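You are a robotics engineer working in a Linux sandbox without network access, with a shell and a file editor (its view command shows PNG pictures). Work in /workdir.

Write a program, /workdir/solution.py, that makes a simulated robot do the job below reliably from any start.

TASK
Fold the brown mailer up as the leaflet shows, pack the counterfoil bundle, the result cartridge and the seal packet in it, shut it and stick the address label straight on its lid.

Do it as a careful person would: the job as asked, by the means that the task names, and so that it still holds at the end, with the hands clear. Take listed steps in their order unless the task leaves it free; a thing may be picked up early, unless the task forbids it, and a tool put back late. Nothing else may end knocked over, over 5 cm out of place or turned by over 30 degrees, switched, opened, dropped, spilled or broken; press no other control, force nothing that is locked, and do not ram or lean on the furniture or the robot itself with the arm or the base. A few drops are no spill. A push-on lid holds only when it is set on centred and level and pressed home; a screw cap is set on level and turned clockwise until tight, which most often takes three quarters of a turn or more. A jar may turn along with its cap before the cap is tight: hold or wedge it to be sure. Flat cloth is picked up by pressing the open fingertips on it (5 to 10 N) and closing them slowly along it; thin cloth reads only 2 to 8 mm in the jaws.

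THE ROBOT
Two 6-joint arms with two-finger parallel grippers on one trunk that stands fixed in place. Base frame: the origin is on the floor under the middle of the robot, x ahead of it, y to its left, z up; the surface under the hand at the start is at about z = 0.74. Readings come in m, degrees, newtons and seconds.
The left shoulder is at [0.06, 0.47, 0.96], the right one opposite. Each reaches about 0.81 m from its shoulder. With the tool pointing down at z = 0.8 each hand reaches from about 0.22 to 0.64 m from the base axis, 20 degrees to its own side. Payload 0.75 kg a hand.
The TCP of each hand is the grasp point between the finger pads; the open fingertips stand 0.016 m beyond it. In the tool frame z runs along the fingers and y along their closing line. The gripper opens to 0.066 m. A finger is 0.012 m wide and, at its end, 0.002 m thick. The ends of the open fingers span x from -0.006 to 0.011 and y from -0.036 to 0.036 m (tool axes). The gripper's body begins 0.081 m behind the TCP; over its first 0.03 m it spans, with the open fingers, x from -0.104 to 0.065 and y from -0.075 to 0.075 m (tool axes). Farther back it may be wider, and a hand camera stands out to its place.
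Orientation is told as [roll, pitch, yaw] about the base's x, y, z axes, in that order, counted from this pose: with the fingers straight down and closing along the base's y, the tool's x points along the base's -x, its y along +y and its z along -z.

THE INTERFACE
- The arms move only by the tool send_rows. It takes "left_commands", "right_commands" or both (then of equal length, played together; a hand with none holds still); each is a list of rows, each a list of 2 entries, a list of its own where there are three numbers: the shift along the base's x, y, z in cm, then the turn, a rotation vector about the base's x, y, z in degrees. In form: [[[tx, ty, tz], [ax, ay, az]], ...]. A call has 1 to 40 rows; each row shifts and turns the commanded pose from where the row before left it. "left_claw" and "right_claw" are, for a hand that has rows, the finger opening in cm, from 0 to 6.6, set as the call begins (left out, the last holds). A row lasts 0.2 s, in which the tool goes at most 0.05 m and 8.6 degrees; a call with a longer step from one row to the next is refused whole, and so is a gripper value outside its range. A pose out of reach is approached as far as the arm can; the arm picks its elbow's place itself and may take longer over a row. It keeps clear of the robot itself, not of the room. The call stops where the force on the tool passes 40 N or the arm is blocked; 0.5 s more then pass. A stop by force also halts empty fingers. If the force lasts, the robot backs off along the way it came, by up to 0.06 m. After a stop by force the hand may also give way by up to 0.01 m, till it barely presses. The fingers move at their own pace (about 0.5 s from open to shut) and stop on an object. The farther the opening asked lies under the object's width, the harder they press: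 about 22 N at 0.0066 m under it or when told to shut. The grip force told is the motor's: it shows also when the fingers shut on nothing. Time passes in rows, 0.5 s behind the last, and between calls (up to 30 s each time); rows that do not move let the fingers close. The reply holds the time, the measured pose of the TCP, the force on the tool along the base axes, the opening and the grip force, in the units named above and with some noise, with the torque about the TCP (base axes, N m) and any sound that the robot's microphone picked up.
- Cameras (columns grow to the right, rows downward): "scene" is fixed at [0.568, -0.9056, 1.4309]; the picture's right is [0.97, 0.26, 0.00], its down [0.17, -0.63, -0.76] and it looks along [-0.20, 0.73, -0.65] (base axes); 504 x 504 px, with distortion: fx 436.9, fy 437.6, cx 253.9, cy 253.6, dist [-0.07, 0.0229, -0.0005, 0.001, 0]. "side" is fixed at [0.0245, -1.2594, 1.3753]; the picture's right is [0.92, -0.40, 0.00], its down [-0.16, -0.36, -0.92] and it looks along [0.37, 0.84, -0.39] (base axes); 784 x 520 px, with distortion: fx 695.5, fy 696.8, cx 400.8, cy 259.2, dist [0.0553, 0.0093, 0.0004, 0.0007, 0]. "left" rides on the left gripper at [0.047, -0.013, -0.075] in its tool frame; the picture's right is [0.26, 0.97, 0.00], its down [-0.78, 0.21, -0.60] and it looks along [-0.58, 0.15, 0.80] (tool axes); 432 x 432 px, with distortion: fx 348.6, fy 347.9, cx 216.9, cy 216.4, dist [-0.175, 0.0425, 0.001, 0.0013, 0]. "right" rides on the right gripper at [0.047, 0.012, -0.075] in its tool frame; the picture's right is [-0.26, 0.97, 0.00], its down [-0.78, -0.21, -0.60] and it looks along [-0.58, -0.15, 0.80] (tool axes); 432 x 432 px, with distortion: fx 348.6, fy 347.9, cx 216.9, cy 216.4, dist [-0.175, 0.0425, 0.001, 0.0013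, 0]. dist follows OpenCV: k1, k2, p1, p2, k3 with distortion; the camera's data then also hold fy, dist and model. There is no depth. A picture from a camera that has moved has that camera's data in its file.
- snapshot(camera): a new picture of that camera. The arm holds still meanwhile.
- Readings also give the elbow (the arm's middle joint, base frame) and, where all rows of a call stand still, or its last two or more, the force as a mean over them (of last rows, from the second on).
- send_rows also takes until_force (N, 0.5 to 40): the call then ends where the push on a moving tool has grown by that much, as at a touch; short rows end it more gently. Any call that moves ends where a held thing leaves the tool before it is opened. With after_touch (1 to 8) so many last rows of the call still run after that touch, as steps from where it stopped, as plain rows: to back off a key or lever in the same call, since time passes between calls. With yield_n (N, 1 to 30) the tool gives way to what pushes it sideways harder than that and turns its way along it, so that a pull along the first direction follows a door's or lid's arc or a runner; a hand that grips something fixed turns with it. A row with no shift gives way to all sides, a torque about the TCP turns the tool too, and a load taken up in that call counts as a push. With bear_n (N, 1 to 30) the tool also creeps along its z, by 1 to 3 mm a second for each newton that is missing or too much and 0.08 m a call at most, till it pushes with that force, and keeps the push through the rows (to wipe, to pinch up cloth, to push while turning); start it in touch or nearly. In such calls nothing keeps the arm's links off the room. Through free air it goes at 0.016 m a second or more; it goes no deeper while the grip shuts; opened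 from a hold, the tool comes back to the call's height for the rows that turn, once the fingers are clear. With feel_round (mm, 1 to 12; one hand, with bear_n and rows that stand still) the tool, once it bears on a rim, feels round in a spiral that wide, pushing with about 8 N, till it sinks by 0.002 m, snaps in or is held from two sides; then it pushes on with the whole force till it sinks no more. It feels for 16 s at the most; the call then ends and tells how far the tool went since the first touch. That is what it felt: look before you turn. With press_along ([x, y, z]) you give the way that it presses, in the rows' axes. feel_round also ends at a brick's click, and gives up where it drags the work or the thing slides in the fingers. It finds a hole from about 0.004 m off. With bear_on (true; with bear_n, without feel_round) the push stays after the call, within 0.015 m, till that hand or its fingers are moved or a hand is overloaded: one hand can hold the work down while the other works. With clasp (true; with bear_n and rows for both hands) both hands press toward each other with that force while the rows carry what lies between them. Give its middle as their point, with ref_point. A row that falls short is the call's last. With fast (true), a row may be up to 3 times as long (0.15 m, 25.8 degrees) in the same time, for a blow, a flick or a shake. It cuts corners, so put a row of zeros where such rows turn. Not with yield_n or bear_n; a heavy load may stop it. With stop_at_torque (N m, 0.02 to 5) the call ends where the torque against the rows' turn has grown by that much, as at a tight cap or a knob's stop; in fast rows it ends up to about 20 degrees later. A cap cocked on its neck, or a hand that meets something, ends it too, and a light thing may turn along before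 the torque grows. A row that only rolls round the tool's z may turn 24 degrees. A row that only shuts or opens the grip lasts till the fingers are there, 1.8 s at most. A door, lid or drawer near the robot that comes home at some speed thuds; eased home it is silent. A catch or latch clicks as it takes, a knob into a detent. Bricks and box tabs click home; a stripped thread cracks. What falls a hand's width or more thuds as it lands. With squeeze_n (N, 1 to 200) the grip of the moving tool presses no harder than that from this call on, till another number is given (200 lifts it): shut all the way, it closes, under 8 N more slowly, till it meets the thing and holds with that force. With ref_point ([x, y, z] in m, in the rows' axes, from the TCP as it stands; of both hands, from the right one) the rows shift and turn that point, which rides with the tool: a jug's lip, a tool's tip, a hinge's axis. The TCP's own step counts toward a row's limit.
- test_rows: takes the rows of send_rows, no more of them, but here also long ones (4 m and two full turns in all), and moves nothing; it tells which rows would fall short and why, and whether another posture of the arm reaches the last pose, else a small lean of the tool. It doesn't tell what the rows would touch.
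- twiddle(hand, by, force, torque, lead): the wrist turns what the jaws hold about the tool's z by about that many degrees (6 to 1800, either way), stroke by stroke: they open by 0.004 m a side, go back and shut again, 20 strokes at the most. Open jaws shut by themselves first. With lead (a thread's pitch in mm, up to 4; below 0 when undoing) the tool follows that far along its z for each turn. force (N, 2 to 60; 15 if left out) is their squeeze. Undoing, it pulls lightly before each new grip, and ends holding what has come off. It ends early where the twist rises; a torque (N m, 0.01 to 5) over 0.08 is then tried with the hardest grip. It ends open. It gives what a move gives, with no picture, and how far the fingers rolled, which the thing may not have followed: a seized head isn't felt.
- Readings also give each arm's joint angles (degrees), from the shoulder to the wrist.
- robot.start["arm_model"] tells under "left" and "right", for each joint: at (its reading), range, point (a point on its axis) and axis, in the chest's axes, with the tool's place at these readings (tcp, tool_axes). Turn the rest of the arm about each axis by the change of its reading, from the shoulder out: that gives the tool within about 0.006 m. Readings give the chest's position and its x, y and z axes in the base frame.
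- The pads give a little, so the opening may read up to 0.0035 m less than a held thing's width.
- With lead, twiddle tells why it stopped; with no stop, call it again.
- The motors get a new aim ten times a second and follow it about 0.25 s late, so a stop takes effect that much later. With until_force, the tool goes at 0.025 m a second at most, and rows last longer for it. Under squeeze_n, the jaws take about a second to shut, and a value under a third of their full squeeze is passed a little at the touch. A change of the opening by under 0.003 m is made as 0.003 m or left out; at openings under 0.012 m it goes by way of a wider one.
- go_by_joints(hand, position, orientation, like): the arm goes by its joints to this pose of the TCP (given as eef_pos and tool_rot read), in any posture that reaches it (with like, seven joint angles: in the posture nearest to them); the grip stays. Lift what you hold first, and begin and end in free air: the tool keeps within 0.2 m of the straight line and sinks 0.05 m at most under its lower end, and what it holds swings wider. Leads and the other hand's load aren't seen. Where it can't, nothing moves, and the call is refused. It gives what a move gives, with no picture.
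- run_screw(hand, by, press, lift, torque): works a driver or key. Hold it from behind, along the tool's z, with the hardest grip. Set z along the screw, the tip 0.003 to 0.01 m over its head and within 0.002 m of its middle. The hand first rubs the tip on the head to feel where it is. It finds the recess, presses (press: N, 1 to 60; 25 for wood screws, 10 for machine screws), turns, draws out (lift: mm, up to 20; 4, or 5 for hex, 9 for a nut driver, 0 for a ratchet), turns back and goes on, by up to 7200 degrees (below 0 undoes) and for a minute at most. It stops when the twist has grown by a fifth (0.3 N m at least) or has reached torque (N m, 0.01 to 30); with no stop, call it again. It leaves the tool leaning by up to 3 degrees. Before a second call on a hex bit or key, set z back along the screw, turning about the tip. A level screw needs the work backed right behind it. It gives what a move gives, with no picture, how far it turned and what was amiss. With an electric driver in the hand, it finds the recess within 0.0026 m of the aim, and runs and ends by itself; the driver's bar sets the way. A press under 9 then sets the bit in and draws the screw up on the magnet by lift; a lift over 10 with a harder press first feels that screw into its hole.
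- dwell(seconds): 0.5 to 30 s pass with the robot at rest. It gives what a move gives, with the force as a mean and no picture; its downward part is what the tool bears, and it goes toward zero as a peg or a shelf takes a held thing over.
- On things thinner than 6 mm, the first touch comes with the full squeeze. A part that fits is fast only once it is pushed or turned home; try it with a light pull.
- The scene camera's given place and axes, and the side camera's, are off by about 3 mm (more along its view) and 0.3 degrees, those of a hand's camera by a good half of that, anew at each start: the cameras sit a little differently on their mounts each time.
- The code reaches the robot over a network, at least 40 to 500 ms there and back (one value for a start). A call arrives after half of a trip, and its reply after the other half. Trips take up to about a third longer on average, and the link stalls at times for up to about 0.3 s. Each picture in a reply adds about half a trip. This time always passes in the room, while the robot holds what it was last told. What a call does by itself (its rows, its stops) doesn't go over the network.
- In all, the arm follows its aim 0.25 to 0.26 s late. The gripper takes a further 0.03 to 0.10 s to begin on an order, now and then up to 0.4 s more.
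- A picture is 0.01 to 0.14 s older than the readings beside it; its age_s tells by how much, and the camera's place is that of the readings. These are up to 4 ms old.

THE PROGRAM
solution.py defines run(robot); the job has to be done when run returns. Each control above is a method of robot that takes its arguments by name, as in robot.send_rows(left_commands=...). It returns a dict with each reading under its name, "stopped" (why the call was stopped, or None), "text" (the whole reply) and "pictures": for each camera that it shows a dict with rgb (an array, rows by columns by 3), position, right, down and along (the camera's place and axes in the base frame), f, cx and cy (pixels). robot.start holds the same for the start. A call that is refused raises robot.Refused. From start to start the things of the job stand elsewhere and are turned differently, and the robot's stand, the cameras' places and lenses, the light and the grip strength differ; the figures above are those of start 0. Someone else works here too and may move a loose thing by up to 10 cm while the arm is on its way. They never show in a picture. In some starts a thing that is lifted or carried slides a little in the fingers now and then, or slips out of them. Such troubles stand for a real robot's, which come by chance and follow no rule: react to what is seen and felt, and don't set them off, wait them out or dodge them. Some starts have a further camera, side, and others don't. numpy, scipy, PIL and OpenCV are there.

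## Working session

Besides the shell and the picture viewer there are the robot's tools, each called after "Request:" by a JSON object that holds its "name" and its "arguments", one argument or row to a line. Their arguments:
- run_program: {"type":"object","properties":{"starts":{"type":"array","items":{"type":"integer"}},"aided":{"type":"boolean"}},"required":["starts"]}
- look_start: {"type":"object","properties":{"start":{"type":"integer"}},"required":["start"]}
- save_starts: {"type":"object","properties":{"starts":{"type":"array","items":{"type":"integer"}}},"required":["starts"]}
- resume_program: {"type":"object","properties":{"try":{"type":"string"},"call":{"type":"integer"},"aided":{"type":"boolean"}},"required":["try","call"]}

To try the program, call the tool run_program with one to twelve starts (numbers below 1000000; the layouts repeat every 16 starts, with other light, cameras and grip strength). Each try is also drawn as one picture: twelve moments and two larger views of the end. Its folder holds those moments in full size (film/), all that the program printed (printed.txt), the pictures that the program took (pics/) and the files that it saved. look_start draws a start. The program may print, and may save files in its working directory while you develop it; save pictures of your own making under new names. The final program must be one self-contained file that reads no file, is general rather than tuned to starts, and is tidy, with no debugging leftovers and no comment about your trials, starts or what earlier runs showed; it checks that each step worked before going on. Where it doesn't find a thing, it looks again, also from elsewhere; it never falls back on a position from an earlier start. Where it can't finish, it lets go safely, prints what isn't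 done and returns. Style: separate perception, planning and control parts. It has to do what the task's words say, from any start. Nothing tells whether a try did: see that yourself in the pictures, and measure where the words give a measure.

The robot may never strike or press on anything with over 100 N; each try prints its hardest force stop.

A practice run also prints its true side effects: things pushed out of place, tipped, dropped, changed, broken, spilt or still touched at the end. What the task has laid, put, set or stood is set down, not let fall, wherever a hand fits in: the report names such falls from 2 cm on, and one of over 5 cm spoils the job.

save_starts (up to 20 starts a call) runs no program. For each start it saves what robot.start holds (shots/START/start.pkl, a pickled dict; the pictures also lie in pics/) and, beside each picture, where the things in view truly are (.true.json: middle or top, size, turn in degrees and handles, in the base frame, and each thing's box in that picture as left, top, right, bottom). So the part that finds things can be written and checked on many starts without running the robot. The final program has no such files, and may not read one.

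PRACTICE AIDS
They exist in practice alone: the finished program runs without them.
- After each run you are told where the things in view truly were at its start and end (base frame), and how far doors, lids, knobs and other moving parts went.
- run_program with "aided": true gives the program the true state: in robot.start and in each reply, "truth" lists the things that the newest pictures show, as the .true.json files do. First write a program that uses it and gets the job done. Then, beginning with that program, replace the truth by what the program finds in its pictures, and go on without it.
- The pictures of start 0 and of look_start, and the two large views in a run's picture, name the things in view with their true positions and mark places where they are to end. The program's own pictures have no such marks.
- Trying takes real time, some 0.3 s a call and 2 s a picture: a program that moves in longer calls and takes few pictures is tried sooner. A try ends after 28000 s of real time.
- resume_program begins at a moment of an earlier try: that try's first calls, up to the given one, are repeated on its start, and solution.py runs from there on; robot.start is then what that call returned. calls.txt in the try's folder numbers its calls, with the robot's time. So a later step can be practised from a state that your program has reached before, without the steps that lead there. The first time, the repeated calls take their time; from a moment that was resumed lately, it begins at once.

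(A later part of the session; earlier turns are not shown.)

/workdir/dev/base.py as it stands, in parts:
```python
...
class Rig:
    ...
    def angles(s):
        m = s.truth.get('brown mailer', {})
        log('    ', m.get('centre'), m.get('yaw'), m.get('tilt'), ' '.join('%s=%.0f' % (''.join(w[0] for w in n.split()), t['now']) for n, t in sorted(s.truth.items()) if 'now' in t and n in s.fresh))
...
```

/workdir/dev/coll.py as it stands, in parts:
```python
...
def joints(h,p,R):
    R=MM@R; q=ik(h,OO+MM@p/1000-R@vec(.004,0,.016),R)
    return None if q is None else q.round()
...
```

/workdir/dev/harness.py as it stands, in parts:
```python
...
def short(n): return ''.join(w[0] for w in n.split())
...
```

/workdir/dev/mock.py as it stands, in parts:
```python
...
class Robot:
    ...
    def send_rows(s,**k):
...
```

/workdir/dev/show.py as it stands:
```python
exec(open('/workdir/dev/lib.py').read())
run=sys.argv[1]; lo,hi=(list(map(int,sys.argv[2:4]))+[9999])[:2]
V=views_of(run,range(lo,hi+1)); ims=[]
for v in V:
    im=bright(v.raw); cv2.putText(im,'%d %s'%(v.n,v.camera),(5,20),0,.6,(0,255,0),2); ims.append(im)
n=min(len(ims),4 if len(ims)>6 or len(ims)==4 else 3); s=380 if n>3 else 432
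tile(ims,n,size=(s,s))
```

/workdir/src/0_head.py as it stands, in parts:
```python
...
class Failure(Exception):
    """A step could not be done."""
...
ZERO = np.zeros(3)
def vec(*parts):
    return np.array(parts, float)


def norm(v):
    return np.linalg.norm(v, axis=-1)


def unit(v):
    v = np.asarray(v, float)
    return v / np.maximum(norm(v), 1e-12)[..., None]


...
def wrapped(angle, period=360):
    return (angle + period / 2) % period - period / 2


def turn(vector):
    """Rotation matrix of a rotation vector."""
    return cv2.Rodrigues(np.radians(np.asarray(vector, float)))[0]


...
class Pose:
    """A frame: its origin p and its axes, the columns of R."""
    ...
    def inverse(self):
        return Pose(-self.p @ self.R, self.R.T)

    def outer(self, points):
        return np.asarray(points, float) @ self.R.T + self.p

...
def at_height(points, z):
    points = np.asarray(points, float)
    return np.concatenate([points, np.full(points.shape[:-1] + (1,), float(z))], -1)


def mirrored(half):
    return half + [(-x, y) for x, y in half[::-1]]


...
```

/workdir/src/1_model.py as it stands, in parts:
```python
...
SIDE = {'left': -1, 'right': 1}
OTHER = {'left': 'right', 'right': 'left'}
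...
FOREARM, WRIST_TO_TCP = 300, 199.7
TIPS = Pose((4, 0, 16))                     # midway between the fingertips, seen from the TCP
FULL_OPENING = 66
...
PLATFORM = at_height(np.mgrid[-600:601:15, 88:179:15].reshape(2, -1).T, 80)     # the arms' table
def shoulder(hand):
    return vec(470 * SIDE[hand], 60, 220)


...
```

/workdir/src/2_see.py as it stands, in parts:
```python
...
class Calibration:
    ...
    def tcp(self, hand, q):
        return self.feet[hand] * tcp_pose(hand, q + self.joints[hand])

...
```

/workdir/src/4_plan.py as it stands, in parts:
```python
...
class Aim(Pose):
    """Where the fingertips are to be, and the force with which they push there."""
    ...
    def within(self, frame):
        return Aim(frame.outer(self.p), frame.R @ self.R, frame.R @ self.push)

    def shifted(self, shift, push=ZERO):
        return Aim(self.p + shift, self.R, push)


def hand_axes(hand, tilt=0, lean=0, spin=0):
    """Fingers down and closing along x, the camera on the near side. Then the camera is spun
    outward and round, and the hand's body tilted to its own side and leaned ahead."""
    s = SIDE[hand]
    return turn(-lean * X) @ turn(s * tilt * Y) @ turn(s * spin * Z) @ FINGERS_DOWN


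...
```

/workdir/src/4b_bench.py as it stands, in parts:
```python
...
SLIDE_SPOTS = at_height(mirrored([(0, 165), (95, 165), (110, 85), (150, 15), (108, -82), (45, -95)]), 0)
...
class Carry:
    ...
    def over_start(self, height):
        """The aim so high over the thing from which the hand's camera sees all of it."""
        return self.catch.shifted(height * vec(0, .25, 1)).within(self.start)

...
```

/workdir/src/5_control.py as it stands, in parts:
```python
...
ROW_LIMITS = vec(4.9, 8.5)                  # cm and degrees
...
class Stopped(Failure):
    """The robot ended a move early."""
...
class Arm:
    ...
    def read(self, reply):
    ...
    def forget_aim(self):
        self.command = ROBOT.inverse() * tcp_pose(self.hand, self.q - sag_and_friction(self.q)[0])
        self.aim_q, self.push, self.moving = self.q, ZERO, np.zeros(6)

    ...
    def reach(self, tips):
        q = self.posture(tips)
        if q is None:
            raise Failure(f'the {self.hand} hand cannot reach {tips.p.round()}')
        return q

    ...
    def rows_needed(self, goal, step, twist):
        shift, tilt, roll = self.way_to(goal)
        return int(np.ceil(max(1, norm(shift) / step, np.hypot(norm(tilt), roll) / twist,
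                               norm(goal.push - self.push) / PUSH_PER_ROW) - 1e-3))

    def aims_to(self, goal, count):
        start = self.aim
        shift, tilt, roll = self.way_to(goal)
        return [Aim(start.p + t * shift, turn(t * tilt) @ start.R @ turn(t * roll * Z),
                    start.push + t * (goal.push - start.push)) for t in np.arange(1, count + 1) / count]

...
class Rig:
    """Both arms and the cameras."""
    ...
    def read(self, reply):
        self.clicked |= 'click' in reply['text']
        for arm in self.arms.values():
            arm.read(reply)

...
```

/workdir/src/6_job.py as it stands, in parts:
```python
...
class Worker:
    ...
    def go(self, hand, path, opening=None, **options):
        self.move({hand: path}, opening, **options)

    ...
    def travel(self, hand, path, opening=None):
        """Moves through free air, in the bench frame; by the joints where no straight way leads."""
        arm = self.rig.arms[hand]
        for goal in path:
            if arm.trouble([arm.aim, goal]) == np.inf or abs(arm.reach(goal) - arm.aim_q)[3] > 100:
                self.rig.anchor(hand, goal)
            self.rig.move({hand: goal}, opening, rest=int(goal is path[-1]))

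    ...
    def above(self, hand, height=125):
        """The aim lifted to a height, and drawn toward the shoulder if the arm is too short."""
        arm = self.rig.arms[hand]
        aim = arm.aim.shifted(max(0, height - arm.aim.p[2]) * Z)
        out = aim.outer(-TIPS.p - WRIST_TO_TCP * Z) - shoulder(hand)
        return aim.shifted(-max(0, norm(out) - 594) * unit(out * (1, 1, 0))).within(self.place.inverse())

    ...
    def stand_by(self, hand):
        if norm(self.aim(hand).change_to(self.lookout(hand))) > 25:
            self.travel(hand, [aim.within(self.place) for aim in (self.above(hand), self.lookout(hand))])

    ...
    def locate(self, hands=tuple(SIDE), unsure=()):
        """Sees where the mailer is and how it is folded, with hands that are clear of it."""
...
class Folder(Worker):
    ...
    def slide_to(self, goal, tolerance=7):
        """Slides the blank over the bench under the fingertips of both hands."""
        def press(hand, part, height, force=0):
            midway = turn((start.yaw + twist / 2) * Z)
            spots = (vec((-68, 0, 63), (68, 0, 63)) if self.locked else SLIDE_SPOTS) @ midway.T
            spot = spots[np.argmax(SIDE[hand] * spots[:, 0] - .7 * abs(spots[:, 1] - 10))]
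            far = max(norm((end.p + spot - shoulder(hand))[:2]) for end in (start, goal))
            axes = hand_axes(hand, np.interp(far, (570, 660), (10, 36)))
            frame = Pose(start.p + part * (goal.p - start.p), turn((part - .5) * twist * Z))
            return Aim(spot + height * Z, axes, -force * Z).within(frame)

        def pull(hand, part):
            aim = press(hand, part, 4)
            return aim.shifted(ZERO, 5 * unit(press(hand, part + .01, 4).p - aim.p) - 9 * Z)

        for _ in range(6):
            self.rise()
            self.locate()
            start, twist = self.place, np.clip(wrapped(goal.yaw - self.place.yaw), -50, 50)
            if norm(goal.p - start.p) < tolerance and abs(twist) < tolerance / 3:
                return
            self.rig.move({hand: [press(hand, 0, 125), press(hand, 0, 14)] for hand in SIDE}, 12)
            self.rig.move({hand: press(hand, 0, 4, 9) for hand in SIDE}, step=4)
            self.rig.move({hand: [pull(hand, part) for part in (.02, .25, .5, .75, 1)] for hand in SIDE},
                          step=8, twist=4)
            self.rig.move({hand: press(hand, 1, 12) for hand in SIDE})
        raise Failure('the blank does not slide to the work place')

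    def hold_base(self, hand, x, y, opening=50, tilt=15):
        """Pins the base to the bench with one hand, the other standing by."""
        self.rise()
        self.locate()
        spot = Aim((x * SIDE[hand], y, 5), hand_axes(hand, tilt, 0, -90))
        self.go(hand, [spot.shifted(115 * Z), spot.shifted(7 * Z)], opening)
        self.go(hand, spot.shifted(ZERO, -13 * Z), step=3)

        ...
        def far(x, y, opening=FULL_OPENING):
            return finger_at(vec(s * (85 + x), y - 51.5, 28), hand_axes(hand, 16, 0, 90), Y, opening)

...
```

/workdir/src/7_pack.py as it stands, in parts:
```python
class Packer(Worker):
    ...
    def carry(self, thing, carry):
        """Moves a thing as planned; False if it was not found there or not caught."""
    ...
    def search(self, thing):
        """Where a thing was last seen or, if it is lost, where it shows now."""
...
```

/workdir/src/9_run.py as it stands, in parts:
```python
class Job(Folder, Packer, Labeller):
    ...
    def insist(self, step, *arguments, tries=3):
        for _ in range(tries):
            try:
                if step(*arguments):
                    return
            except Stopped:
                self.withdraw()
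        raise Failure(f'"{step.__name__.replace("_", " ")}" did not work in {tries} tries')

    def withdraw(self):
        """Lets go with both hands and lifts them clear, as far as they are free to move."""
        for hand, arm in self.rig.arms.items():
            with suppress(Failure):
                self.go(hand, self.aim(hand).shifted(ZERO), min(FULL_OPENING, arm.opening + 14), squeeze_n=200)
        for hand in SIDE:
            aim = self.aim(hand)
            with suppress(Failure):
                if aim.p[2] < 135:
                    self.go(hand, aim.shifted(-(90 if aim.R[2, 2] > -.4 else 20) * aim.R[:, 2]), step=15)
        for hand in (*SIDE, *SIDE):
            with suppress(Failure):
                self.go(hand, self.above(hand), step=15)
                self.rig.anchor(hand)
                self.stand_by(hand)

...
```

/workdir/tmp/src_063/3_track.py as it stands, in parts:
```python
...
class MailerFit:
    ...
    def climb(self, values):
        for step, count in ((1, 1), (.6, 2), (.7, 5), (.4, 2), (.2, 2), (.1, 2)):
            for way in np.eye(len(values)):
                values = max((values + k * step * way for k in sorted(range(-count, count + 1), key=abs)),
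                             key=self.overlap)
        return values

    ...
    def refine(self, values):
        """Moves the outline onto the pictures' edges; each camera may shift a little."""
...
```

```bash
cd /workdir && ./lg 067_start8 112 243 | grep -v -e rise -e locate| cut -c1-140
```

```text
116  SEE ag0.94 err -0.8,0.0,0.5 
123 lift_edge |L -46,-83,30 e-3,-2,-10 F1,-10,-6 w66 | bw=2 fw=14 box=4,406,-1 tilt=2
124 lift_edge |L -43,-97,49 e-1,2,1 F5,3,-4 w66 |R 21,55,5 e3,0,0 F5,-3,20 w60 | bw=0 fw=0 tilt=0
128 lift_edge |L -44,-82,33 e-3,-5,-13 F2,-10,-5 w66 | fw=18 box=4,409,-2
129 lift_edge |L -40,-102,54 e-1,-1,0 F8,2,-2 w66 |R 22,55,5 e3,1,0 F6,-3,22 w60 | fw=3
137  SEE ag0.81 err -0.0,-0.2,0.1 fw~49 lfe~-14 rfe~-14
141  SEE ag0.81 err 0.1,0.0,0.1 
146 raise_front |L -51,-2,46 e-5,-2,-7 F-2,-5,10 w36 | fw=138 lfe=-5 rfe=-5
147 raise_front |L -50,1,42 e-5,-2,-9 F-5,-7,12 w36 | fw=145 lfe=-21 rfe=-21
148 raise_front |L -50,4,38 e-4,-3,-8 F-7,-8,16 w35 | fw=151 lfe=-41 rfe=-41
149 raise_front | fw=156 lfe=-61 rfe=-61
150 raise_front |L -49,-62,56 e-3,0,-4 F-5,-3,1 w36 | fw=93 lfe=-34 rfe=-34
154  SEE ag0.93 err -0.9,-0.6,-0.2 fw~91 lfe~-33 rfe~-34
158  SEE ag0.93 err -0.6,-0.6,-0.2 
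161 slide_to |L -154,7,4 e-3,-2,0 F2,7,5 w12 |R 153,7,4 e3,-2,0 F-2,7,5 w12 | box=0,378,0
162 slide_to |L -151,7,11 e-2,-3,-1 F2,3,-5 w12 |R 152,7,13 e1,-3,1 F-3,3,-3 w12 | box=-1,376,0
166  SEE ag0.97 err 0.3,-0.7,-0.0 
== fold_ears at call 166
170  SEE ag0.92 err 0.2,-0.9,-0.0 
177 lift_edge |L -93,74,36 e0,3,-1 F-4,2,-3 w66 | lbe=32
178 lift_edge |L -111,71,44 e1,1,0 F5,8,-4 w66 |R 71,17,4 e2,-2,-1 F1,0,18 w49 | lbe=10
179 bend_ear |L -65,73,50 e-4,2,-2 F-6,-6,2 w66 | lbe=76
180 bend_ear |L -23,75,22 e-2,3,2 F-7,-5,6 w66 | lbe=172
181 bend_ear |L -75,71,50 e-1,0,2 F5,7,-2 w66 | lbe=89
184  SEE ag0.90 err 0.5,-0.2,0.1 lbe~88
188  SEE ag0.91 err 0.3,-0.6,0.0 
194 lift_edge |L -73,-1,4 e-3,-3,-1 F-3,-1,22 w42 |R 99,73,9 e0,0,0 F15,-8,5 w66 | box=-1,378,-1
195 lift_edge |R 92,73,36 e-1,3,1 F5,2,-3 w66 | rbe=34
196 lift_edge |L -73,0,4 e-3,-3,-1 F-2,-2,22 w42 |R 114,72,46 e1,3,2 F-5,7,-4 w66 | rbe=12
197 bend_ear |R 65,72,51 e3,2,0 F6,-7,2 w66 | rbe=77
198 bend_ear |R 22,73,22 e1,2,2 F9,-8,6 w66 | rbe=172
199 bend_ear |R 73,71,50 e-1,0,1 F-5,7,-3 w66 | rbe=89
202  SEE ag0.90 err -0.5,0.5,0.1 rbe~88
206  SEE ag0.91 err 0.1,0.0,0.2 lbe~92
210 fold_front_ |R 124,-7,20 e-1,-3,-1 F4,-5,0 w60 | rfe=26
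211 fold_front_ |R 110,-2,17 e10,1,-1 F16,-10,10 w21 | fw=93 rfe=68 box=-1,380,0
212 fold_front_ |R 147,-58,27 e0,0,-1 F-4,3,-4 w20 | fw=90 rfe=32
214 fold_front_ |R 89,-51,26 e9,1,-2 F14,-7,5 w66 | fw=93 rfe=96
215 fold_front_ |R 72,-41,27 e2,1,-1 F5,-2,2 w36 | fw=86 rfe=124
216 fold_front_ |R 64,-43,27 e3,2,-1 F7,-4,3 w23 | fw=89 rfe=145
217 fold_front_ |R 62,-46,26 e5,4,-2 F7,-2,9 w7 | fw=97 rfe=172
218 fold_front_ |R 59,-40,27 e2,0,-1 F6,-4,2 w66 | fw=91 rfe=106
219 fold_front_ |R 57,-49,56 e0,1,1 F-6,4,-2 w30 | fw=93 rfe=91
222  SEE ag0.89 err -1.4,-0.2,0.3 rfe~90
227 lift_edge |R 173,-8,61 e-2,1,-1 F3,0,-3 w66 | riw=30 rwt=15
228 lift_edge |L -32,41,4 e-2,-2,-1 F-4,-1,21 w50 |R 201,-9,71 e1,0,1 F-3,4,-3 w66 | riw=9 rwt=0
229 loosen_side |R 90,-9,131 e1,1,1 F6,-4,0 w66 | riw=22 row=61 rwt=11
230 loosen_side |R 207,-8,143 e3,1,-1 F0,0,-4 w66 | riw=12
232  SEE ag0.92 err -1.7,0.1,0.3 row~28 rwt~6 riw~4
236  SEE ag0.91 err -0.5,-0.3,0.4 fw~93
240 fold_front_ |L -126,-9,19 e0,-4,-2 F-4,-5,0 w60 | lfe=24
241 fold_front_ |L -104,-2,16 e-4,1,-1 F-7,-4,3 w20 | lfe=83
242 fold_front_ |L -148,-57,28 e-1,1,0 F4,4,-4 w20 | lfe=40
```

```bash
cd /workdir && ./lg 067_start8 118 146 a | grep -v -e rise -e locate| cut -c1-140; for s in 3 13; do echo; awk '/== fold_front/,/== fold_ears/' runs/067_start$s/log.txt | grep -v -e '| $' -e slide | cut -c1-140; done; python3 dev/show.py 067_start8 136 137
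```

```text
118 hold_base |R 20,57,5 e1,-1,0 F2,-2,20 w60 | 
119 lift_edge |L -44,-98,107 e0,-4,-2 F-5,-2,1 w66 | 
120 lift_edge |L -45,-96,22 e-1,-3,1 F0,0,2 w66 | 
121 lift_edge |L -47,-93,9 e-2,-2,2 F-14,-7,17 w66 | 
122 lift_edge |L -46,-85,9 e-1,-1,0 F-10,-18,4 w66 |R 20,57,5 e1,-1,0 F1,4,24 w60 | 
123 lift_edge |L -46,-83,30 e-3,-2,-10 F1,-10,-6 w66 | bw=2 fw=14 box=4,406,-1 tilt=2
124 lift_edge |L -43,-97,49 e-1,2,1 F5,3,-4 w66 |R 21,55,5 e3,0,0 F5,-3,20 w60 | bw=0 fw=0 tilt=0
125 lift_edge |L -44,-97,19 e-1,0,-2 F1,0,1 w66 | 
126 lift_edge |L -44,-95,9 e-2,-1,2 F-11,-6,16 w66 | 
127 lift_edge |L -43,-84,10 e-1,3,0 F-10,-18,4 w66 |R 21,56,5 e3,0,0 F-4,12,26 w60 | 
128 lift_edge |L -44,-82,33 e-3,-5,-13 F2,-10,-5 w66 | fw=18 box=4,409,-2
129 lift_edge |L -40,-102,54 e-1,-1,0 F8,2,-2 w66 |R 22,55,5 e3,1,0 F6,-3,22 w60 | fw=3
130 raise_front |L -38,-117,6 e1,-1,-1 F-4,-3,2 w36 | 
131 raise_front |L -59,-3,37 e-15,3,-16 F0,-1,3 w36 | 
132 raise_front | 
133 raise_front |L -45,-68,56 e-4,0,-4 F-5,-3,0 w36 | 
137  SEE ag0.81 err -0.0,-0.2,0.1 fw~49 lfe~-14 rfe~-14
141  SEE ag0.81 err 0.1,0.0,0.1 
142 hold_base |R 21,57,13 e1,-1,1 F-1,0,2 w60 | 
143 hold_base |R 22,56,5 e2,-2,0 F7,-7,20 w60 | 
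144 raise_front |L -45,-148,105 e0,-4,0 F-5,-1,-1 w36 | 
145 raise_front |L -47,-109,7 e-3,0,1 F-4,-3,2 w36 | 
146 raise_front |L -51,-2,46 e-5,-2,-7 F-2,-5,10 w36 | fw=138 lfe=-5 rfe=-5

== fold_front at call 72
76  SEE ag0.94 err 0.1,0.6,0.1 
82 lift_edge |L -45,-83,10 e-1,0,1 F-9,-17,5 w66 |R 22,55,5 e1,-3,0 F-1,6,23 w60 | box=-1,404,0
83 lift_edge |L -46,-81,30 e-2,-3,-10 F0,-11,-6 w66 | fw=15 box=-1,406,0
84 lift_edge |L -46,-98,49 e-2,-1,1 F6,4,-4 w66 |R 23,54,5 e2,-1,0 F3,-2,23 w60 | fw=0
88 lift_edge |L -45,-79,36 e-2,-4,-10 F1,-10,-5 w66 | fw=22 box=-1,408,-1
89 lift_edge |L -43,-102,54 e-2,-1,0 F5,2,-4 w66 |R 23,54,5 e3,0,0 F4,-3,20 w60 | fw=4
91 raise_front |L -58,-2,38 e-14,2,-15 F0,0,2 w36 | fw=6
97  SEE ag0.94 err -0.1,0.3,-0.6 fw~6
101  SEE ag0.94 err -0.1,0.2,-0.5 
108 lift_edge |L -46,-74,34 e-2,1,-6 F1,-9,-4 w66 | fw=28 box=-1,410,-2
109 lift_edge |L -46,-97,48 e-2,0,0 F7,4,-3 w66 |R 22,55,5 e3,-2,0 F9,-8,23 w59 | fw=8
113 lift_edge |L -50,-61,42 e-5,8,-5 F4,-4,-4 w66 | fw=43 box=-1,412,-2
114 lift_edge |L -44,-98,55 e0,1,1 F7,4,-3 w66 |R 23,53,5 e3,-1,0 F5,-5,23 w60 | fw=18
115 raise_front |L -41,-114,8 e3,-1,2 F-1,-1,4 w36 | fw=14
116 raise_front |L -48,-6,45 e-4,-4,-9 F1,-2,6 w36 | fw=134
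117 raise_front |L -48,-3,42 e-4,-4,-9 F-4,-6,10 w35 | fw=140 lfe=-9 rfe=-9
118 raise_front |L -48,0,39 e-4,-4,-8 F-6,-8,14 w35 | fw=145 lfe=-22 rfe=-22
119 raise_front | fw=147 lfe=-28 rfe=-28
120 raise_front |L -45,-66,56 e-2,-1,-3 F-6,-3,1 w36 | fw=88 lfe=-14 rfe=-14
124  SEE ag0.93 err 0.6,1.2,0.2 fw~88 lfe~-13 rfe~-13
128  SEE ag0.93 err 0.5,1.0,0.2 
136  SEE ag0.97 err 0.1,0.9,-0.2 
== fold_ears at call 136

== fold_front at call 111
115  SEE ag0.92 err 0.7,-0.6,0.1 
122 lift_edge |L -45,-81,32 e-3,-3,-9 F2,-9,-6 w66 | fw=16
123 lift_edge |L -42,-98,49 e-1,-1,0 F7,3,-3 w66 |R 22,55,4 e1,-2,-1 F1,1,20 w60 | fw=1
126 lift_edge |L -44,-84,10 e-2,2,0 F-11,-18,5 w66 |R 21,54,4 e1,-2,-1 F-3,8,23 w60 | box=2,407,-1
127 lift_edge |L -45,-79,36 e-3,-5,-11 F1,-10,-6 w66 | fw=22
128 lift_edge |L -43,-100,55 e-1,-1,1 F7,4,-3 w66 |R 23,54,4 e2,-1,-1 F1,0,21 w60 | fw=5
130 raise_front |L -58,1,38 e-15,3,-16 F0,0,2 w36 | fw=7
136  SEE ag0.77 err 0.3,0.2,-0.5 fw~54 lfe~-14 rfe~-12
140  SEE ag0.77 err 0.2,0.1,-0.5 
145 raise_front |L -52,-2,45 e-7,-3,-9 F-3,-6,11 w36 | fw=140 lfe=-7 rfe=-7 box=2,409,-2
146 raise_front |L -52,1,41 e-7,-3,-10 F-7,-9,13 w36 | fw=146 lfe=-25 rfe=-25
147 raise_front | lfe=-28 rfe=-28
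148 raise_front |L -47,-63,56 e-3,-1,-3 F-6,-3,1 w36 | fw=88 lfe=-13 rfe=-13
152  SEE ag0.92 err 0.2,-0.1,0.3 fw~88
156  SEE ag0.91 err 0.0,-0.2,0.3 
164  SEE ag0.95 err 0.4,0.8,-0.0 
== fold_ears at call 164
```

View /workdir/tmp/a.png

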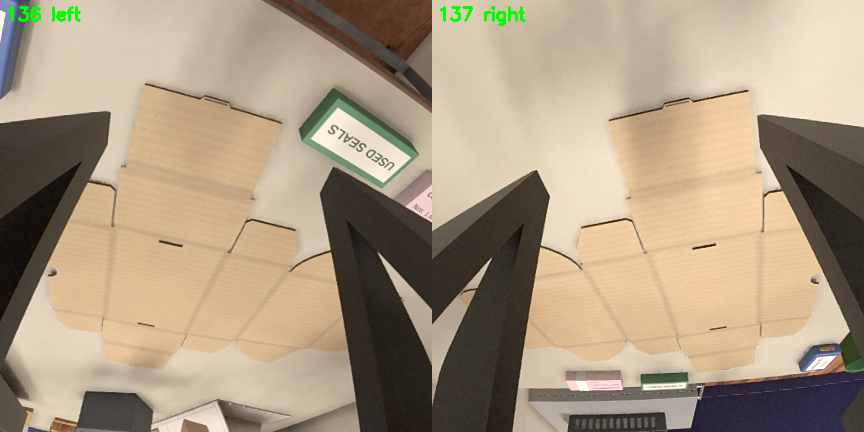

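```bash
cd /workdir && grep -B2 -A8 'the held' runs/067_start8/log.txt | cut -c1-110; awk '/== pack_things/,0' runs/067_start13/log.txt | grep -v -e '| $' | cut -c1-150
```

```text
283 fold_front_ |L -53,-38,48 e-2,2,-7 F13,9,-14 w41 | bw=6 fw=78 lfe=125 box=-27,364,7 tilt=6
284 fold_front_ |L -48,-40,114 e-1,-1,-11 F-2,-1,0 w30 | bw=0 fw=88 lfe=97 row=24 box=-31,362,6 tilt=0
   !! ['stopped in row 5 (left hand): the held thing left the tool; the commanded pose is now the measured one
285 withdraw |L -47,-41,115 e1,-1,0 F2,1,1 w44 | 
286 withdraw |R 37,36,5 e-1,0,0 F-3,4,0 w64 | box=-32,367,7
287 withdraw |L -53,-45,133 e0,0,-1 F2,1,-3 w44 | 
288 withdraw |R 46,36,21 e3,-1,-2 F-7,8,-3 w64 | 
289 withdraw |L -54,-45,133 e0,0,-1 F1,0,-4 w44 | 
291 travel |L -54,-45,133 e0,0,0 F3,2,-1 w44 | 
292 travel |L -255,40,123 e-2,-3,1 F4,4,-2 w44 | 
293 withdraw |R 46,35,121 e3,-1,-4 F-1,1,-3 w64 | 
--
316 fold_front_ |L -59,-41,27 e-2,-1,-1 F-4,-2,1 w66 | fw=92 lfe=117
317 fold_front_ |L -50,-37,49 e0,7,-6 F-1,0,1 w30 | lfe=143 box=-39,363,9 rc=-228,254,8,-2,0
   !! ['stopped in row 8 (left hand): the held thing left the tool; the commanded pose is now the measured one
318 withdraw |L -50,-36,49 e0,1,0 F3,1,0 w44 | lfe=100
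319 withdraw |R 37,34,5 e-1,-2,0 F2,-4,1 w63 | box=-40,367,10 sp=-221,515,8,-103,0
320 withdraw |L -58,-41,67 e-2,-1,-2 F6,3,-3 w44 | 
321 withdraw |R 46,35,22 e3,-1,-2 F-8,8,-3 w64 | 
322 withdraw |L -60,-41,121 e-4,-1,-4 F0,1,-3 w44 | 
324 travel |L -62,-40,124 e-2,1,-1 F1,0,-3 w44 | 
325 travel |L -257,55,122 e-3,1,0 F3,4,-3 w44 | 
326 withdraw |R 46,37,122 e3,1,-3 F0,0,-4 w64 | 
== pack_things at call 341
344  SEE ag0.75 err 0.7,0.7,-0.2 low~90 lwt~94 liw~86
   .. find_thing ('result', '-380,274,41')
   .. find_thing ('result', '-380,275,41')
353 put_down |L -250,-13,32 e-85,-10,0 F-3,-3,1 w43 | rc=-255,376,37,-91,1
354 put_down |L -165,-4,32 e0,0,0 F-4,-3,2 w43 | rc=-171,386,38,-91,1
   .. slide_in_grip 2.0
356 put_down |L -22,0,18 e-1,0,-1 F1,-1,2 w43 | rc=-23,2,25,-91,1
357 put_down |L -23,0,6 e-2,-1,0 F-2,-1,4 w43 | rc=-24,2,12,-91,0
367  SEE ag0.75 err 0.9,1.1,-0.2 
   .. find_thing ('seal p', '-281,557,52')
   .. find_thing ('seal p', '-281,558,53')
377 put_down |L -252,2,32 e-87,5,0 F4,6,-4 w35 | sp=-259,392,37,112,8
378 put_down |L -164,-5,31 e0,-2,-1 F-4,-4,0 w35 | sp=-170,385,36,90,1
   .. slide_in_grip 1.0
380 put_down |L 28,0,18 e0,-2,-1 F2,1,2 w35 | sp=27,1,23,90,1
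381 put_down |L 27,0,6 e-1,-2,0 F-3,-2,4 w35 | sp=26,1,11,90,0
382 release |L 29,-1,5 e1,-3,-1 F-1,-1,3 w43 | rc=-26,3,11,-92,0
391  SEE ag0.74 err 0.8,0.6,-0.2 
   .. find_thing ('counte', '-366,437,-74')
   .. find_thing ('counte', '-367,437,-74')
400 take |L -359,57,4 e1,2,0 F0,-1,3 w44 | cb=-366,444,8,16,0
401 put_down |L -164,-6,31 e0,-2,-1 F-4,-4,2 w44 | cb=-170,384,36,-90,0
   .. slide_in_grip 0.0
403 put_down |L 1,1,35 e0,-2,-1 F1,1,2 w44 | cb=0,2,41,-90,1
404 put_down |L 2,1,22 e1,-2,-1 F1,0,3 w44 | cb=1,3,28,-90,1
== flaps at call 411
414  SEE ag0.75 err 0.8,0.9,-0.2 
419  SEE ag0.76 err 0.5,2.2,-0.1 
421 bend_tuck |R -27,-22,152 e4,4,-3 F-1,1,6 w66 | l=3 tf=115 LID=93
422 bend_tuck |R 262,-16,240 e1,0,0 F-3,5,0 w66 | bw=91 l=1 tf=58 LID=91
424  SEE ag0.82 err 0.5,1.4,-0.1 tf~59
426 fold_wing |R 55,42,117 e3,-1,-3 F4,-5,2 w46 | rlw=131
427 fold_wing |R 49,41,117 e2,0,-3 F4,-5,3 w22 | rlw=150
428 fold_wing |R 48,49,117 e6,2,-3 F8,-6,4 w6 | rlw=172 cb=2,5,28,-90,2
429 fold_wing |R 48,49,117 e6,3,-3 F9,-6,11 w6 | box=-9,382,-1
434  SEE ag0.82 err 0.4,0.6,-0.1 rlw~172
436 fold_wing |L -51,42,117 e-2,-2,-3 F-4,-5,3 w46 | llw=132
437 fold_wing |L -45,43,117 e-3,0,-3 F-3,-4,2 w20 | llw=153 box=-11,383,-2
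438 fold_wing |L -44,50,117 e-7,3,-3 F-9,-6,3 w6 | llw=172
441 free_wings |L -44,52,117 e-8,6,-3 F-7,-3,3 w6 |R 49,51,117 e7,5,-3 F10,-7,4 w6 | LID=89 bw=89 box=-11,385,-1 rc=-26,4,13,-92,1
442 free_wings |L -46,38,119 e-1,0,-1 F3,3,-3 w34 |R 49,36,119 e0,-1,-1 F-3,5,-4 w34 | llw=137 rlw=135 box=-10,387,0 rc=-26,3,11,-91,0
443 free_wings |L -167,33,118 e-2,-1,-2 F2,5,-4 w50 |R 170,28,119 e1,0,-1 F-2,5,-4 w50 | llw=100 rlw=104
446  SEE ag0.82 err 0.7,-0.0,-0.2 fw~89 llw~99 rlw~101
== shut at call 446
450  SEE ag0.81 err 1.2,0.7,-0.4 
452 tuck_in |R 4,39,157 e-2,-3,2 F0,1,6 w52 | tf=106 LID=92
453 tuck_in |R 4,28,154 e-2,-4,1 F-7,6,4 w36 | l=5 tf=110 LID=95
454 tuck_in |R 5,4,141 e-1,-2,3 F-7,5,4 w36 | bw=91 l=19 LID=110
455 tuck_in |R 5,-13,122 e-1,-4,3 F-7,4,4 w36 | l=37 tf=112 LID=128
456 tuck_in |R 5,-21,106 e-1,-5,2 F-3,1,4 w38 | l=49 tf=114 LID=140
457 tuck_in |R 5,-28,86 e-1,-9,-6 F-2,-2,4 w41 | l=66 tf=108 LID=157
458 tuck_in |R 6,-27,78 e0,-3,-2 F1,-1,9 w47 | l=70 tf=105 LID=161
459 tuck_in |R 6,-25,80 e0,0,0 F-4,2,8 w57 | l=67 LID=158
460 tuck_in |R 6,-52,138 e2,-2,-1 F-2,1,-3 w58 | l=62 LID=153
462  SEE ag0.88 err 0.8,1.1,0.1 fw~87 bw~92 l~60 tf~101
463 press_lid |L -164,-2,111 e-1,0,-1 F1,4,-4 w56 | box=-8,387,0
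465 press_lid |R 4,-26,65 e5,0,-3 F7,-4,17 w49 | l=92 tf=88 LID=3
469  SEE ag0.79 err 1.3,1.1,0.1 l~83 tf~85
== address at call 469
   .. fit_label [0.7, -1.4, np.float64(-0.1)]
480 peel_label |R 329,84,182 e2,-1,-3 F0,-1,-5 w0 | al=306,497,167,36,30
482  SEE ag0.82 err -0.2,0.6,0.1 fw~89 l~85
EXC Refused('it found no way there; nothing moved') [('f', 2053), ('address', 1955), ('insist', 1856), ('stick_label', 1840), ('lay_label', 1793), ('t
```

```bash
cd /workdir
./ed 0 <<'E'
from collections import namedtuple
=====
import re
from collections import namedtuple
E
./ed 5 <<'E'
        self.hand, self.calibration = hand, calibration
=====
        self.hand, self.calibration, self.shut = hand, calibration, False
#####
    @property
    def tips(self):
        return self.calibration.tcp(self.hand, self.q) * TIPS
=====
    def tips_at(self, q, push=ZERO):
        tips = self.calibration.tcp(self.hand, q) * TIPS
        return Aim(tips.p, tips.R, push)

    @property
    def tips(self):
        return self.tips_at(self.q)
#####
        tips = self.calibration.tcp(self.hand, self.aim_q) * TIPS
        return Aim(tips.p, tips.R, self.push)
=====
        return self.tips_at(self.aim_q, self.push)
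#####
    def trouble(self, path, obstacles=PLATFORM):
=====
    def way_by_joints(self, goal):
        """Aims on which the joints turn evenly, kept from sinking under the straight line."""
        aims = map(self.tips_at, np.linspace(self.aim_q, self.reach(goal), 11))
        heights = np.linspace(self.aim.p[2], goal.p[2], 11)
        return [self.lifted(aim, height) for aim, height in zip(aims, heights)][1:-1] + [goal]

    def lifted(self, aim, height):
        """An aim lifted to a height, and drawn toward the shoulder if the arm is too short."""
        aim = aim.shifted(max(0, height - aim.p[2]) * Z)
        out = aim.outer(-TIPS.p - WRIST_TO_TCP * Z) - shoulder(self.hand)
        return aim.shifted(-max(0, norm(out) - 594) * unit(out * (1, 1, 0)))

    def trouble(self, path, obstacles=PLATFORM):
#####
    def anchor(self, hand, goal=None):
        """Gives a free arm a known command where it stands, or takes it to a goal by its joints."""
        arm = self.arms[hand]
        q = arm.reach(goal) if goal else arm.q
        command
=====
    def anchor(self, hand):
        """Gives a free arm a known command where it stands."""
        arm = self.arms[hand]
        q = arm.q
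        command
#####
    def plan_rows(self, paths, step, twist):
.....
    def grip(self, hands, opening, **options):
=====
    def plan(self, paths, step, twist):
        """The hands' aims for each row."""
        arms, steps = {hand: copy(self.arms[hand]) for hand in paths}, []
        for k in range(max(map(len, paths.values()))):
            goals = {hand: path[min(k, len(path) - 1)] for hand, path in paths.items()}
            count = max(arms[hand].rows_needed(goal, step, twist) for hand, goal in goals.items())
            for aims in zip(*(arms[hand].aims_to(goal, count) for hand, goal in goals.items())):
                steps.append(dict(zip(paths, aims)))
                for hand, aim in steps[-1].items():
                    arms[hand].aim_q, arms[hand].push = arms[hand].reach(aim), aim.push
        return steps

    def send(self, steps, options):
        """Sends as many steps as one call takes. Gives those not done, and why the call stopped."""
        rows, origins = {hand: [] for hand in steps[0]}, []
        for k, aims in enumerate(steps):
            if len(origins) > 37:
                break
            shifts = np.array([self.arms[hand].row(aim) for hand, aim in aims.items()])
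            pieces = 1 + int((norm(shifts) // ROW_LIMITS).max())
            origins += [k] * pieces
            for hand, shift in zip(aims, shifts):
                rows[hand] += [(shift / pieces).tolist()] * pieces
        reply = self.robot.send_rows(**{f'{hand}_commands': rows[hand] for hand in rows}, **options)
        self.read(reply)
        stop = reply['stopped'] or 'out of reach' in reply['text'] and 'a move fell short'
        row = re.search(r'row (\d+)', stop or '')
        return steps[origins[min(int(row[1]), len(origins)) - 1] if row else origins[-1] + 1:], stop

    def move(self, paths, opening=None, step=30, twist=7, rest=0, **options):
        """Takes hands through their aims together, at most step and twist to a row. Card that
        slides out of moving or open fingers stops the robot; then the move is taken up again."""
        steps = self.plan({hand: np.ravel(path) for hand, path in paths.items()}, step, twist)
        steps += steps[-1:] * rest
        for hand in paths if opening is not None else ():
            options[f'{hand}_claw'], self.arms[hand].shut = float(opening) / 10, opening == 0
        harmless = [f'({hand} hand): the held thing left' for hand, arm in self.arms.items()
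                    if f'{hand}_claw' in options or not arm.shut]
        stops = 0
        while steps:
            steps, stop = self.send(steps, options)
            if stop:
                stops += 1
                steps = [{hand: aims.get(hand, arm.aim) for hand, arm in self.arms.items()} for aims in steps]
                for arm in self.arms.values():
                    arm.forget_aim()
                if stops > 3 or not any(words in stop for words in harmless):
                    raise Stopped(stop)
                if steps:
                    steps[:1] = self.plan({hand: [aim] for hand, aim in steps[0].items()}, step, twist)

    def grip(self, hands, opening, **options):
E
./ed 3_ <<'E'
        return self.refine(self.climb(np.zeros(len(self.doubts))))
=====
        """Begins at what is expected, and also with the folds that are much in doubt undone."""
        undone = -self.expected / self.doubts * (self.doubts > 20)
        starts = [0 * undone, undone] if abs(undone).max() > 1.5 else [0 * undone]
        return self.refine(max(map(self.climb, starts), key=self.overlap))
E
./ed 9 <<'E'
    def insist(self, step, *arguments, tries=3):
.....
    def survey(self):
=====
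    def survey(self):
E
./ed 6 <<'E'
            if arm.trouble([arm.aim, goal]) == np.inf or abs(arm.reach(goal) - arm.aim_q)[3] > 100:
                self.rig.anchor(hand, goal)
            self.rig.move({hand: goal}, opening, rest=int(goal is path[-1]))
=====
            straight = arm.trouble([arm.aim, goal]) < np.inf and abs(arm.reach(goal) - arm.aim_q)[3] < 100
            self.rig.move({hand: goal if straight else arm.way_by_joints(goal)}, opening,
                          rest=int(goal is path[-1]))

    def insist(self, step, *arguments, tries=3):
        for _ in range(tries):
            try:
                if step(*arguments):
                    return
            except Stopped:
                self.withdraw()
        raise Failure(f'"{step.__name__.replace("_", " ")}" did not work in {tries} tries')

    def withdraw(self):
        """Lets go with both hands and lifts them clear, as far as they are free to move."""
        for hand, arm in self.rig.arms.items():
            with suppress(Failure):
                self.go(hand, self.aim(hand).shifted(ZERO), min(FULL_OPENING, arm.opening + 14), squeeze_n=200)
        for hand in SIDE:
            aim = self.aim(hand)
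            with suppress(Failure):
                if aim.p[2] < 135:
                    self.go(hand, aim.shifted(-(90 if aim.R[2, 2] > -.4 else 20) * aim.R[:, 2]), step=15)
        for hand in (*SIDE, *SIDE):
            with suppress(Failure):
                self.go(hand, self.above(hand), step=15)
                self.rig.anchor(hand)
                self.stand_by(hand)
#####
        """The aim lifted to a height, and drawn toward the shoulder if the arm is too short."""
.....
    def rise(self):
=====
        arm = self.rig.arms[hand]
        return arm.lifted(arm.aim, height).within(self.place.inverse())

    def rise(self):
#####
                    self.rig.anchor(hand, self.rig.arms[hand].aim)
=====
                    self.rig.anchor(hand)
#####
        def press(hand, part, height, force=0):
.....
        raise Failure('the blank does not slide to the work place')
=====
        for _ in range(6):
            self.rise()
            self.locate()
            if norm(goal.p - self.place.p) < tolerance and abs(wrapped(goal.yaw - self.place.yaw)) < tolerance / 3:
                return
            spots = LID_SPOTS if self.locked else SLIDE_SPOTS
            paths = {hand: best_drag(arm, spots, self.place, goal) for hand, arm in self.rig.arms.items()}
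            self.rig.move({hand: path[:2] for hand, path in paths.items()}, 12)
            self.rig.move({hand: path[2] for hand, path in paths.items()}, step=4)
            self.rig.move({hand: path[3:] for hand, path in paths.items()}, step=8, twist=4)
        raise Failure('the blank does not slide to the work place')
#####
        self.hold_base(OTHER[hand], 20, 58, 60, 20)
.....
        self.go(hand, [at(76, 20), at(74, 1)], 36)
=====
        self.hold_base(OTHER[hand], 20, 58, 60, 20)
        for lifts in ((28, 34, 34), (34, 34), (34, 34)):
            if self.angles['front wall'] < 8:
                self.lift_edge(hand, hinge, -Y, hand_axes(hand, 0, -16, 90), 65, 23, lifts)
                self.locate([hand], ['front wall'])
        self.go(hand, [at(90, 100), at(76, 20), at(74, 1)], 36)
#####
    def lift_edge(self, hand, hinge, out, axes, length, tries):
=====
    def lift_edge(self, hand, hinge, out, axes, length, force, angles):
#####
        for force, angle in tries:
=====
        for angle in angles:
#####
hand_axes(hand, 16), 48, [(12, 33)])
=====
hand_axes(hand, 16), 48, 12, [33])
#####
hand_axes(hand, 16), 85, [(12, 38)])
=====
hand_axes(hand, 16), 85, 12, [38])
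#####
        self.go(hand, far(-28, 46), FULL_OPENING)
        self.go(hand, [far(-28, y, 30).shifted(27 * Z) for y in (22, 36, 36, 18)], 30, step=8)
=====
        self.go(hand, far(-28, 46), FULL_OPENING)
        self.go(hand, [far(-33, 56), far(-35, 56).shifted(27 * Z)], step=10)
        self.go(hand, [far(-33, y, 30).shifted(27 * Z) for y in (22, 36, 36, 18)], 30, step=8)
E
./ed 4b <<'E'
SLOTS = {
=====
LID_SPOTS = at_height(mirrored([(68, 0)]), 63)
SLOTS = {
#####
class BenchPlan:
=====
def best_drag(arm, spots, start, goal):
    """The path on which a hand presses on one of the mailer's spots and drags it toward a goal."""
    twist = np.clip(wrapped(goal.yaw - start.yaw), -50, 50)

    def path(spot, tilt):
        def at(part, height, push=ZERO):
            frame = Pose(start.p + part * (goal.p - start.p), turn((part - .5) * twist * Z))
            return Aim(spot + height * Z, hand_axes(arm.hand, tilt)).within(frame).shifted(ZERO, push)

        return ([at(0, 85), at(0, 14), at(0, 4, -9 * Z)]
                + [at(part, 4, 5 * unit(at(part + .01, 4).p - at(part, 4).p) - 9 * Z)
                   for part in (.02, .25, .5, .75, 1)] + [at(1, 12), at(1, 60)])

    def cost(choice):
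        (x, y, _), tilt = choice
        return arm.trouble(path(*choice)) + (tilt / 30)**2 - (SIDE[arm.hand] * x - .7 * abs(y - 10)) / 25

    spots = spots @ turn((start.yaw + twist / 2) * Z).T
    return path(*min(product(spots[SIDE[arm.hand] * spots[:, 0] > 50], (10, 22, 36, 45)), key=cost))


class BenchPlan:
E
cat > mockall <<'E'
#!/bin/bash
cd /workdir; for k in 0 1; do (for n in $(seq $k 2 15); do python3 dev/mock.py $n ${1:-8} ${2:-0} 2>&1 | sed -E "s/^mock [0-9]+ calls [0-9]+ s \[[^]]*\]//" | grep . > tmp/mock_$n.txt; done) & done; wait; for n in $(seq 0 15); do [ -s tmp/mock_$n.txt ] && echo "-- $n $(cat tmp/mock_$n.txt | cut -c1-250)"; done
E
./build x4; time ./mockall
```

```text
-- 7 EXC Failure('the left hand cannot reach [-270.  570.  100.]') [('f', 2095), ('pack_things', 1987), ('insist', 1235), ('pack', 1810), ('carry', 1758), ('reach_for', 1723), ('travel', 1229), ('way_by_joints', 1065), ('reach', 1041)]
  fast joint send<see_label -340 31 right [ 81. -50. 161. -20.  67.  58.] [-259.  -50.  164.  -26.   70.   77.]
  fast joint send<stand_by -342 34 right [-259.  -50.  164.  -26.   70.   77.] [ 83. -48. 163. -24.  62.  52.]
real	1m20.196s
user	2m32.976s
sys	0m2.882s
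```

```bash
cd /workdir && python3 -c "
import pickle
s=pickle.load(open('shots/7/start.pkl','rb')); m=s['arm_model']['right']
print({k:(v if k!='joints' else [j['range'] for j in v]) for k,v in m.items() if k in('joints','range')})"
```

```text
{'range': [[-175.0, 175.0], [-104.0, 70.0], [0.0, 0.0], [2.0, 178.0], [-175.0, 175.0], [-105.0, 126.0], [-175.0, 175.0]]}
```

```bash
cd /workdir && ./ed 1 <<'E'
vec(s * (waist - 90), lift
=====
vec(s * wrapped(waist - 90), lift
E
./ed 5 <<'E'
vec(40 - q[2], 25 - q[4], q[4] - 105, abs(q[3]) - 150, abs(q[5]) - 150, 20 - gap)
=====
np.r_[abs(q[2:] - (88, 0, 65, 0)) - (48, 150, 40, 150), 20 - gap]
E
./ed 7 <<'E'
        hand = carry.hand
        self.stand_by(OTHER[hand])
.....
        for height in (75, 30):
=====
        hand, arm = carry.hand, self.rig.arms[carry.hand]
        self.stand_by(OTHER[hand])
        if norm(arm.aim.p - carry.over_start(75).p) > 130:
            self.travel(hand, [arm.lifted(aim, 95) for aim in (arm.aim, *carry.round_the_lid()[::-1])])
        for height in (75, 30):
E
./ed 4b <<'E'
    def round_the_lid(self, height):
=====
    def round_the_lid(self, height=32):
#####
self.round_the_lid(32)
=====
self.round_the_lid()
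E
./build x4; python3 dev/mock.py 7 8 0
```

```text
mock 379 calls 728 s ['0,402,0', '0,372,0']
EXC Failure('the left hand cannot reach [-270.  570.   95.]') [('f', 2095), ('pack_things', 1987), ('insist', 1235), ('pack', 1810), ('carry', 1758), ('reach_for', 1723), ('travel', 1229), ('way_by_joints', 1065), ('reach', 1041)]
```

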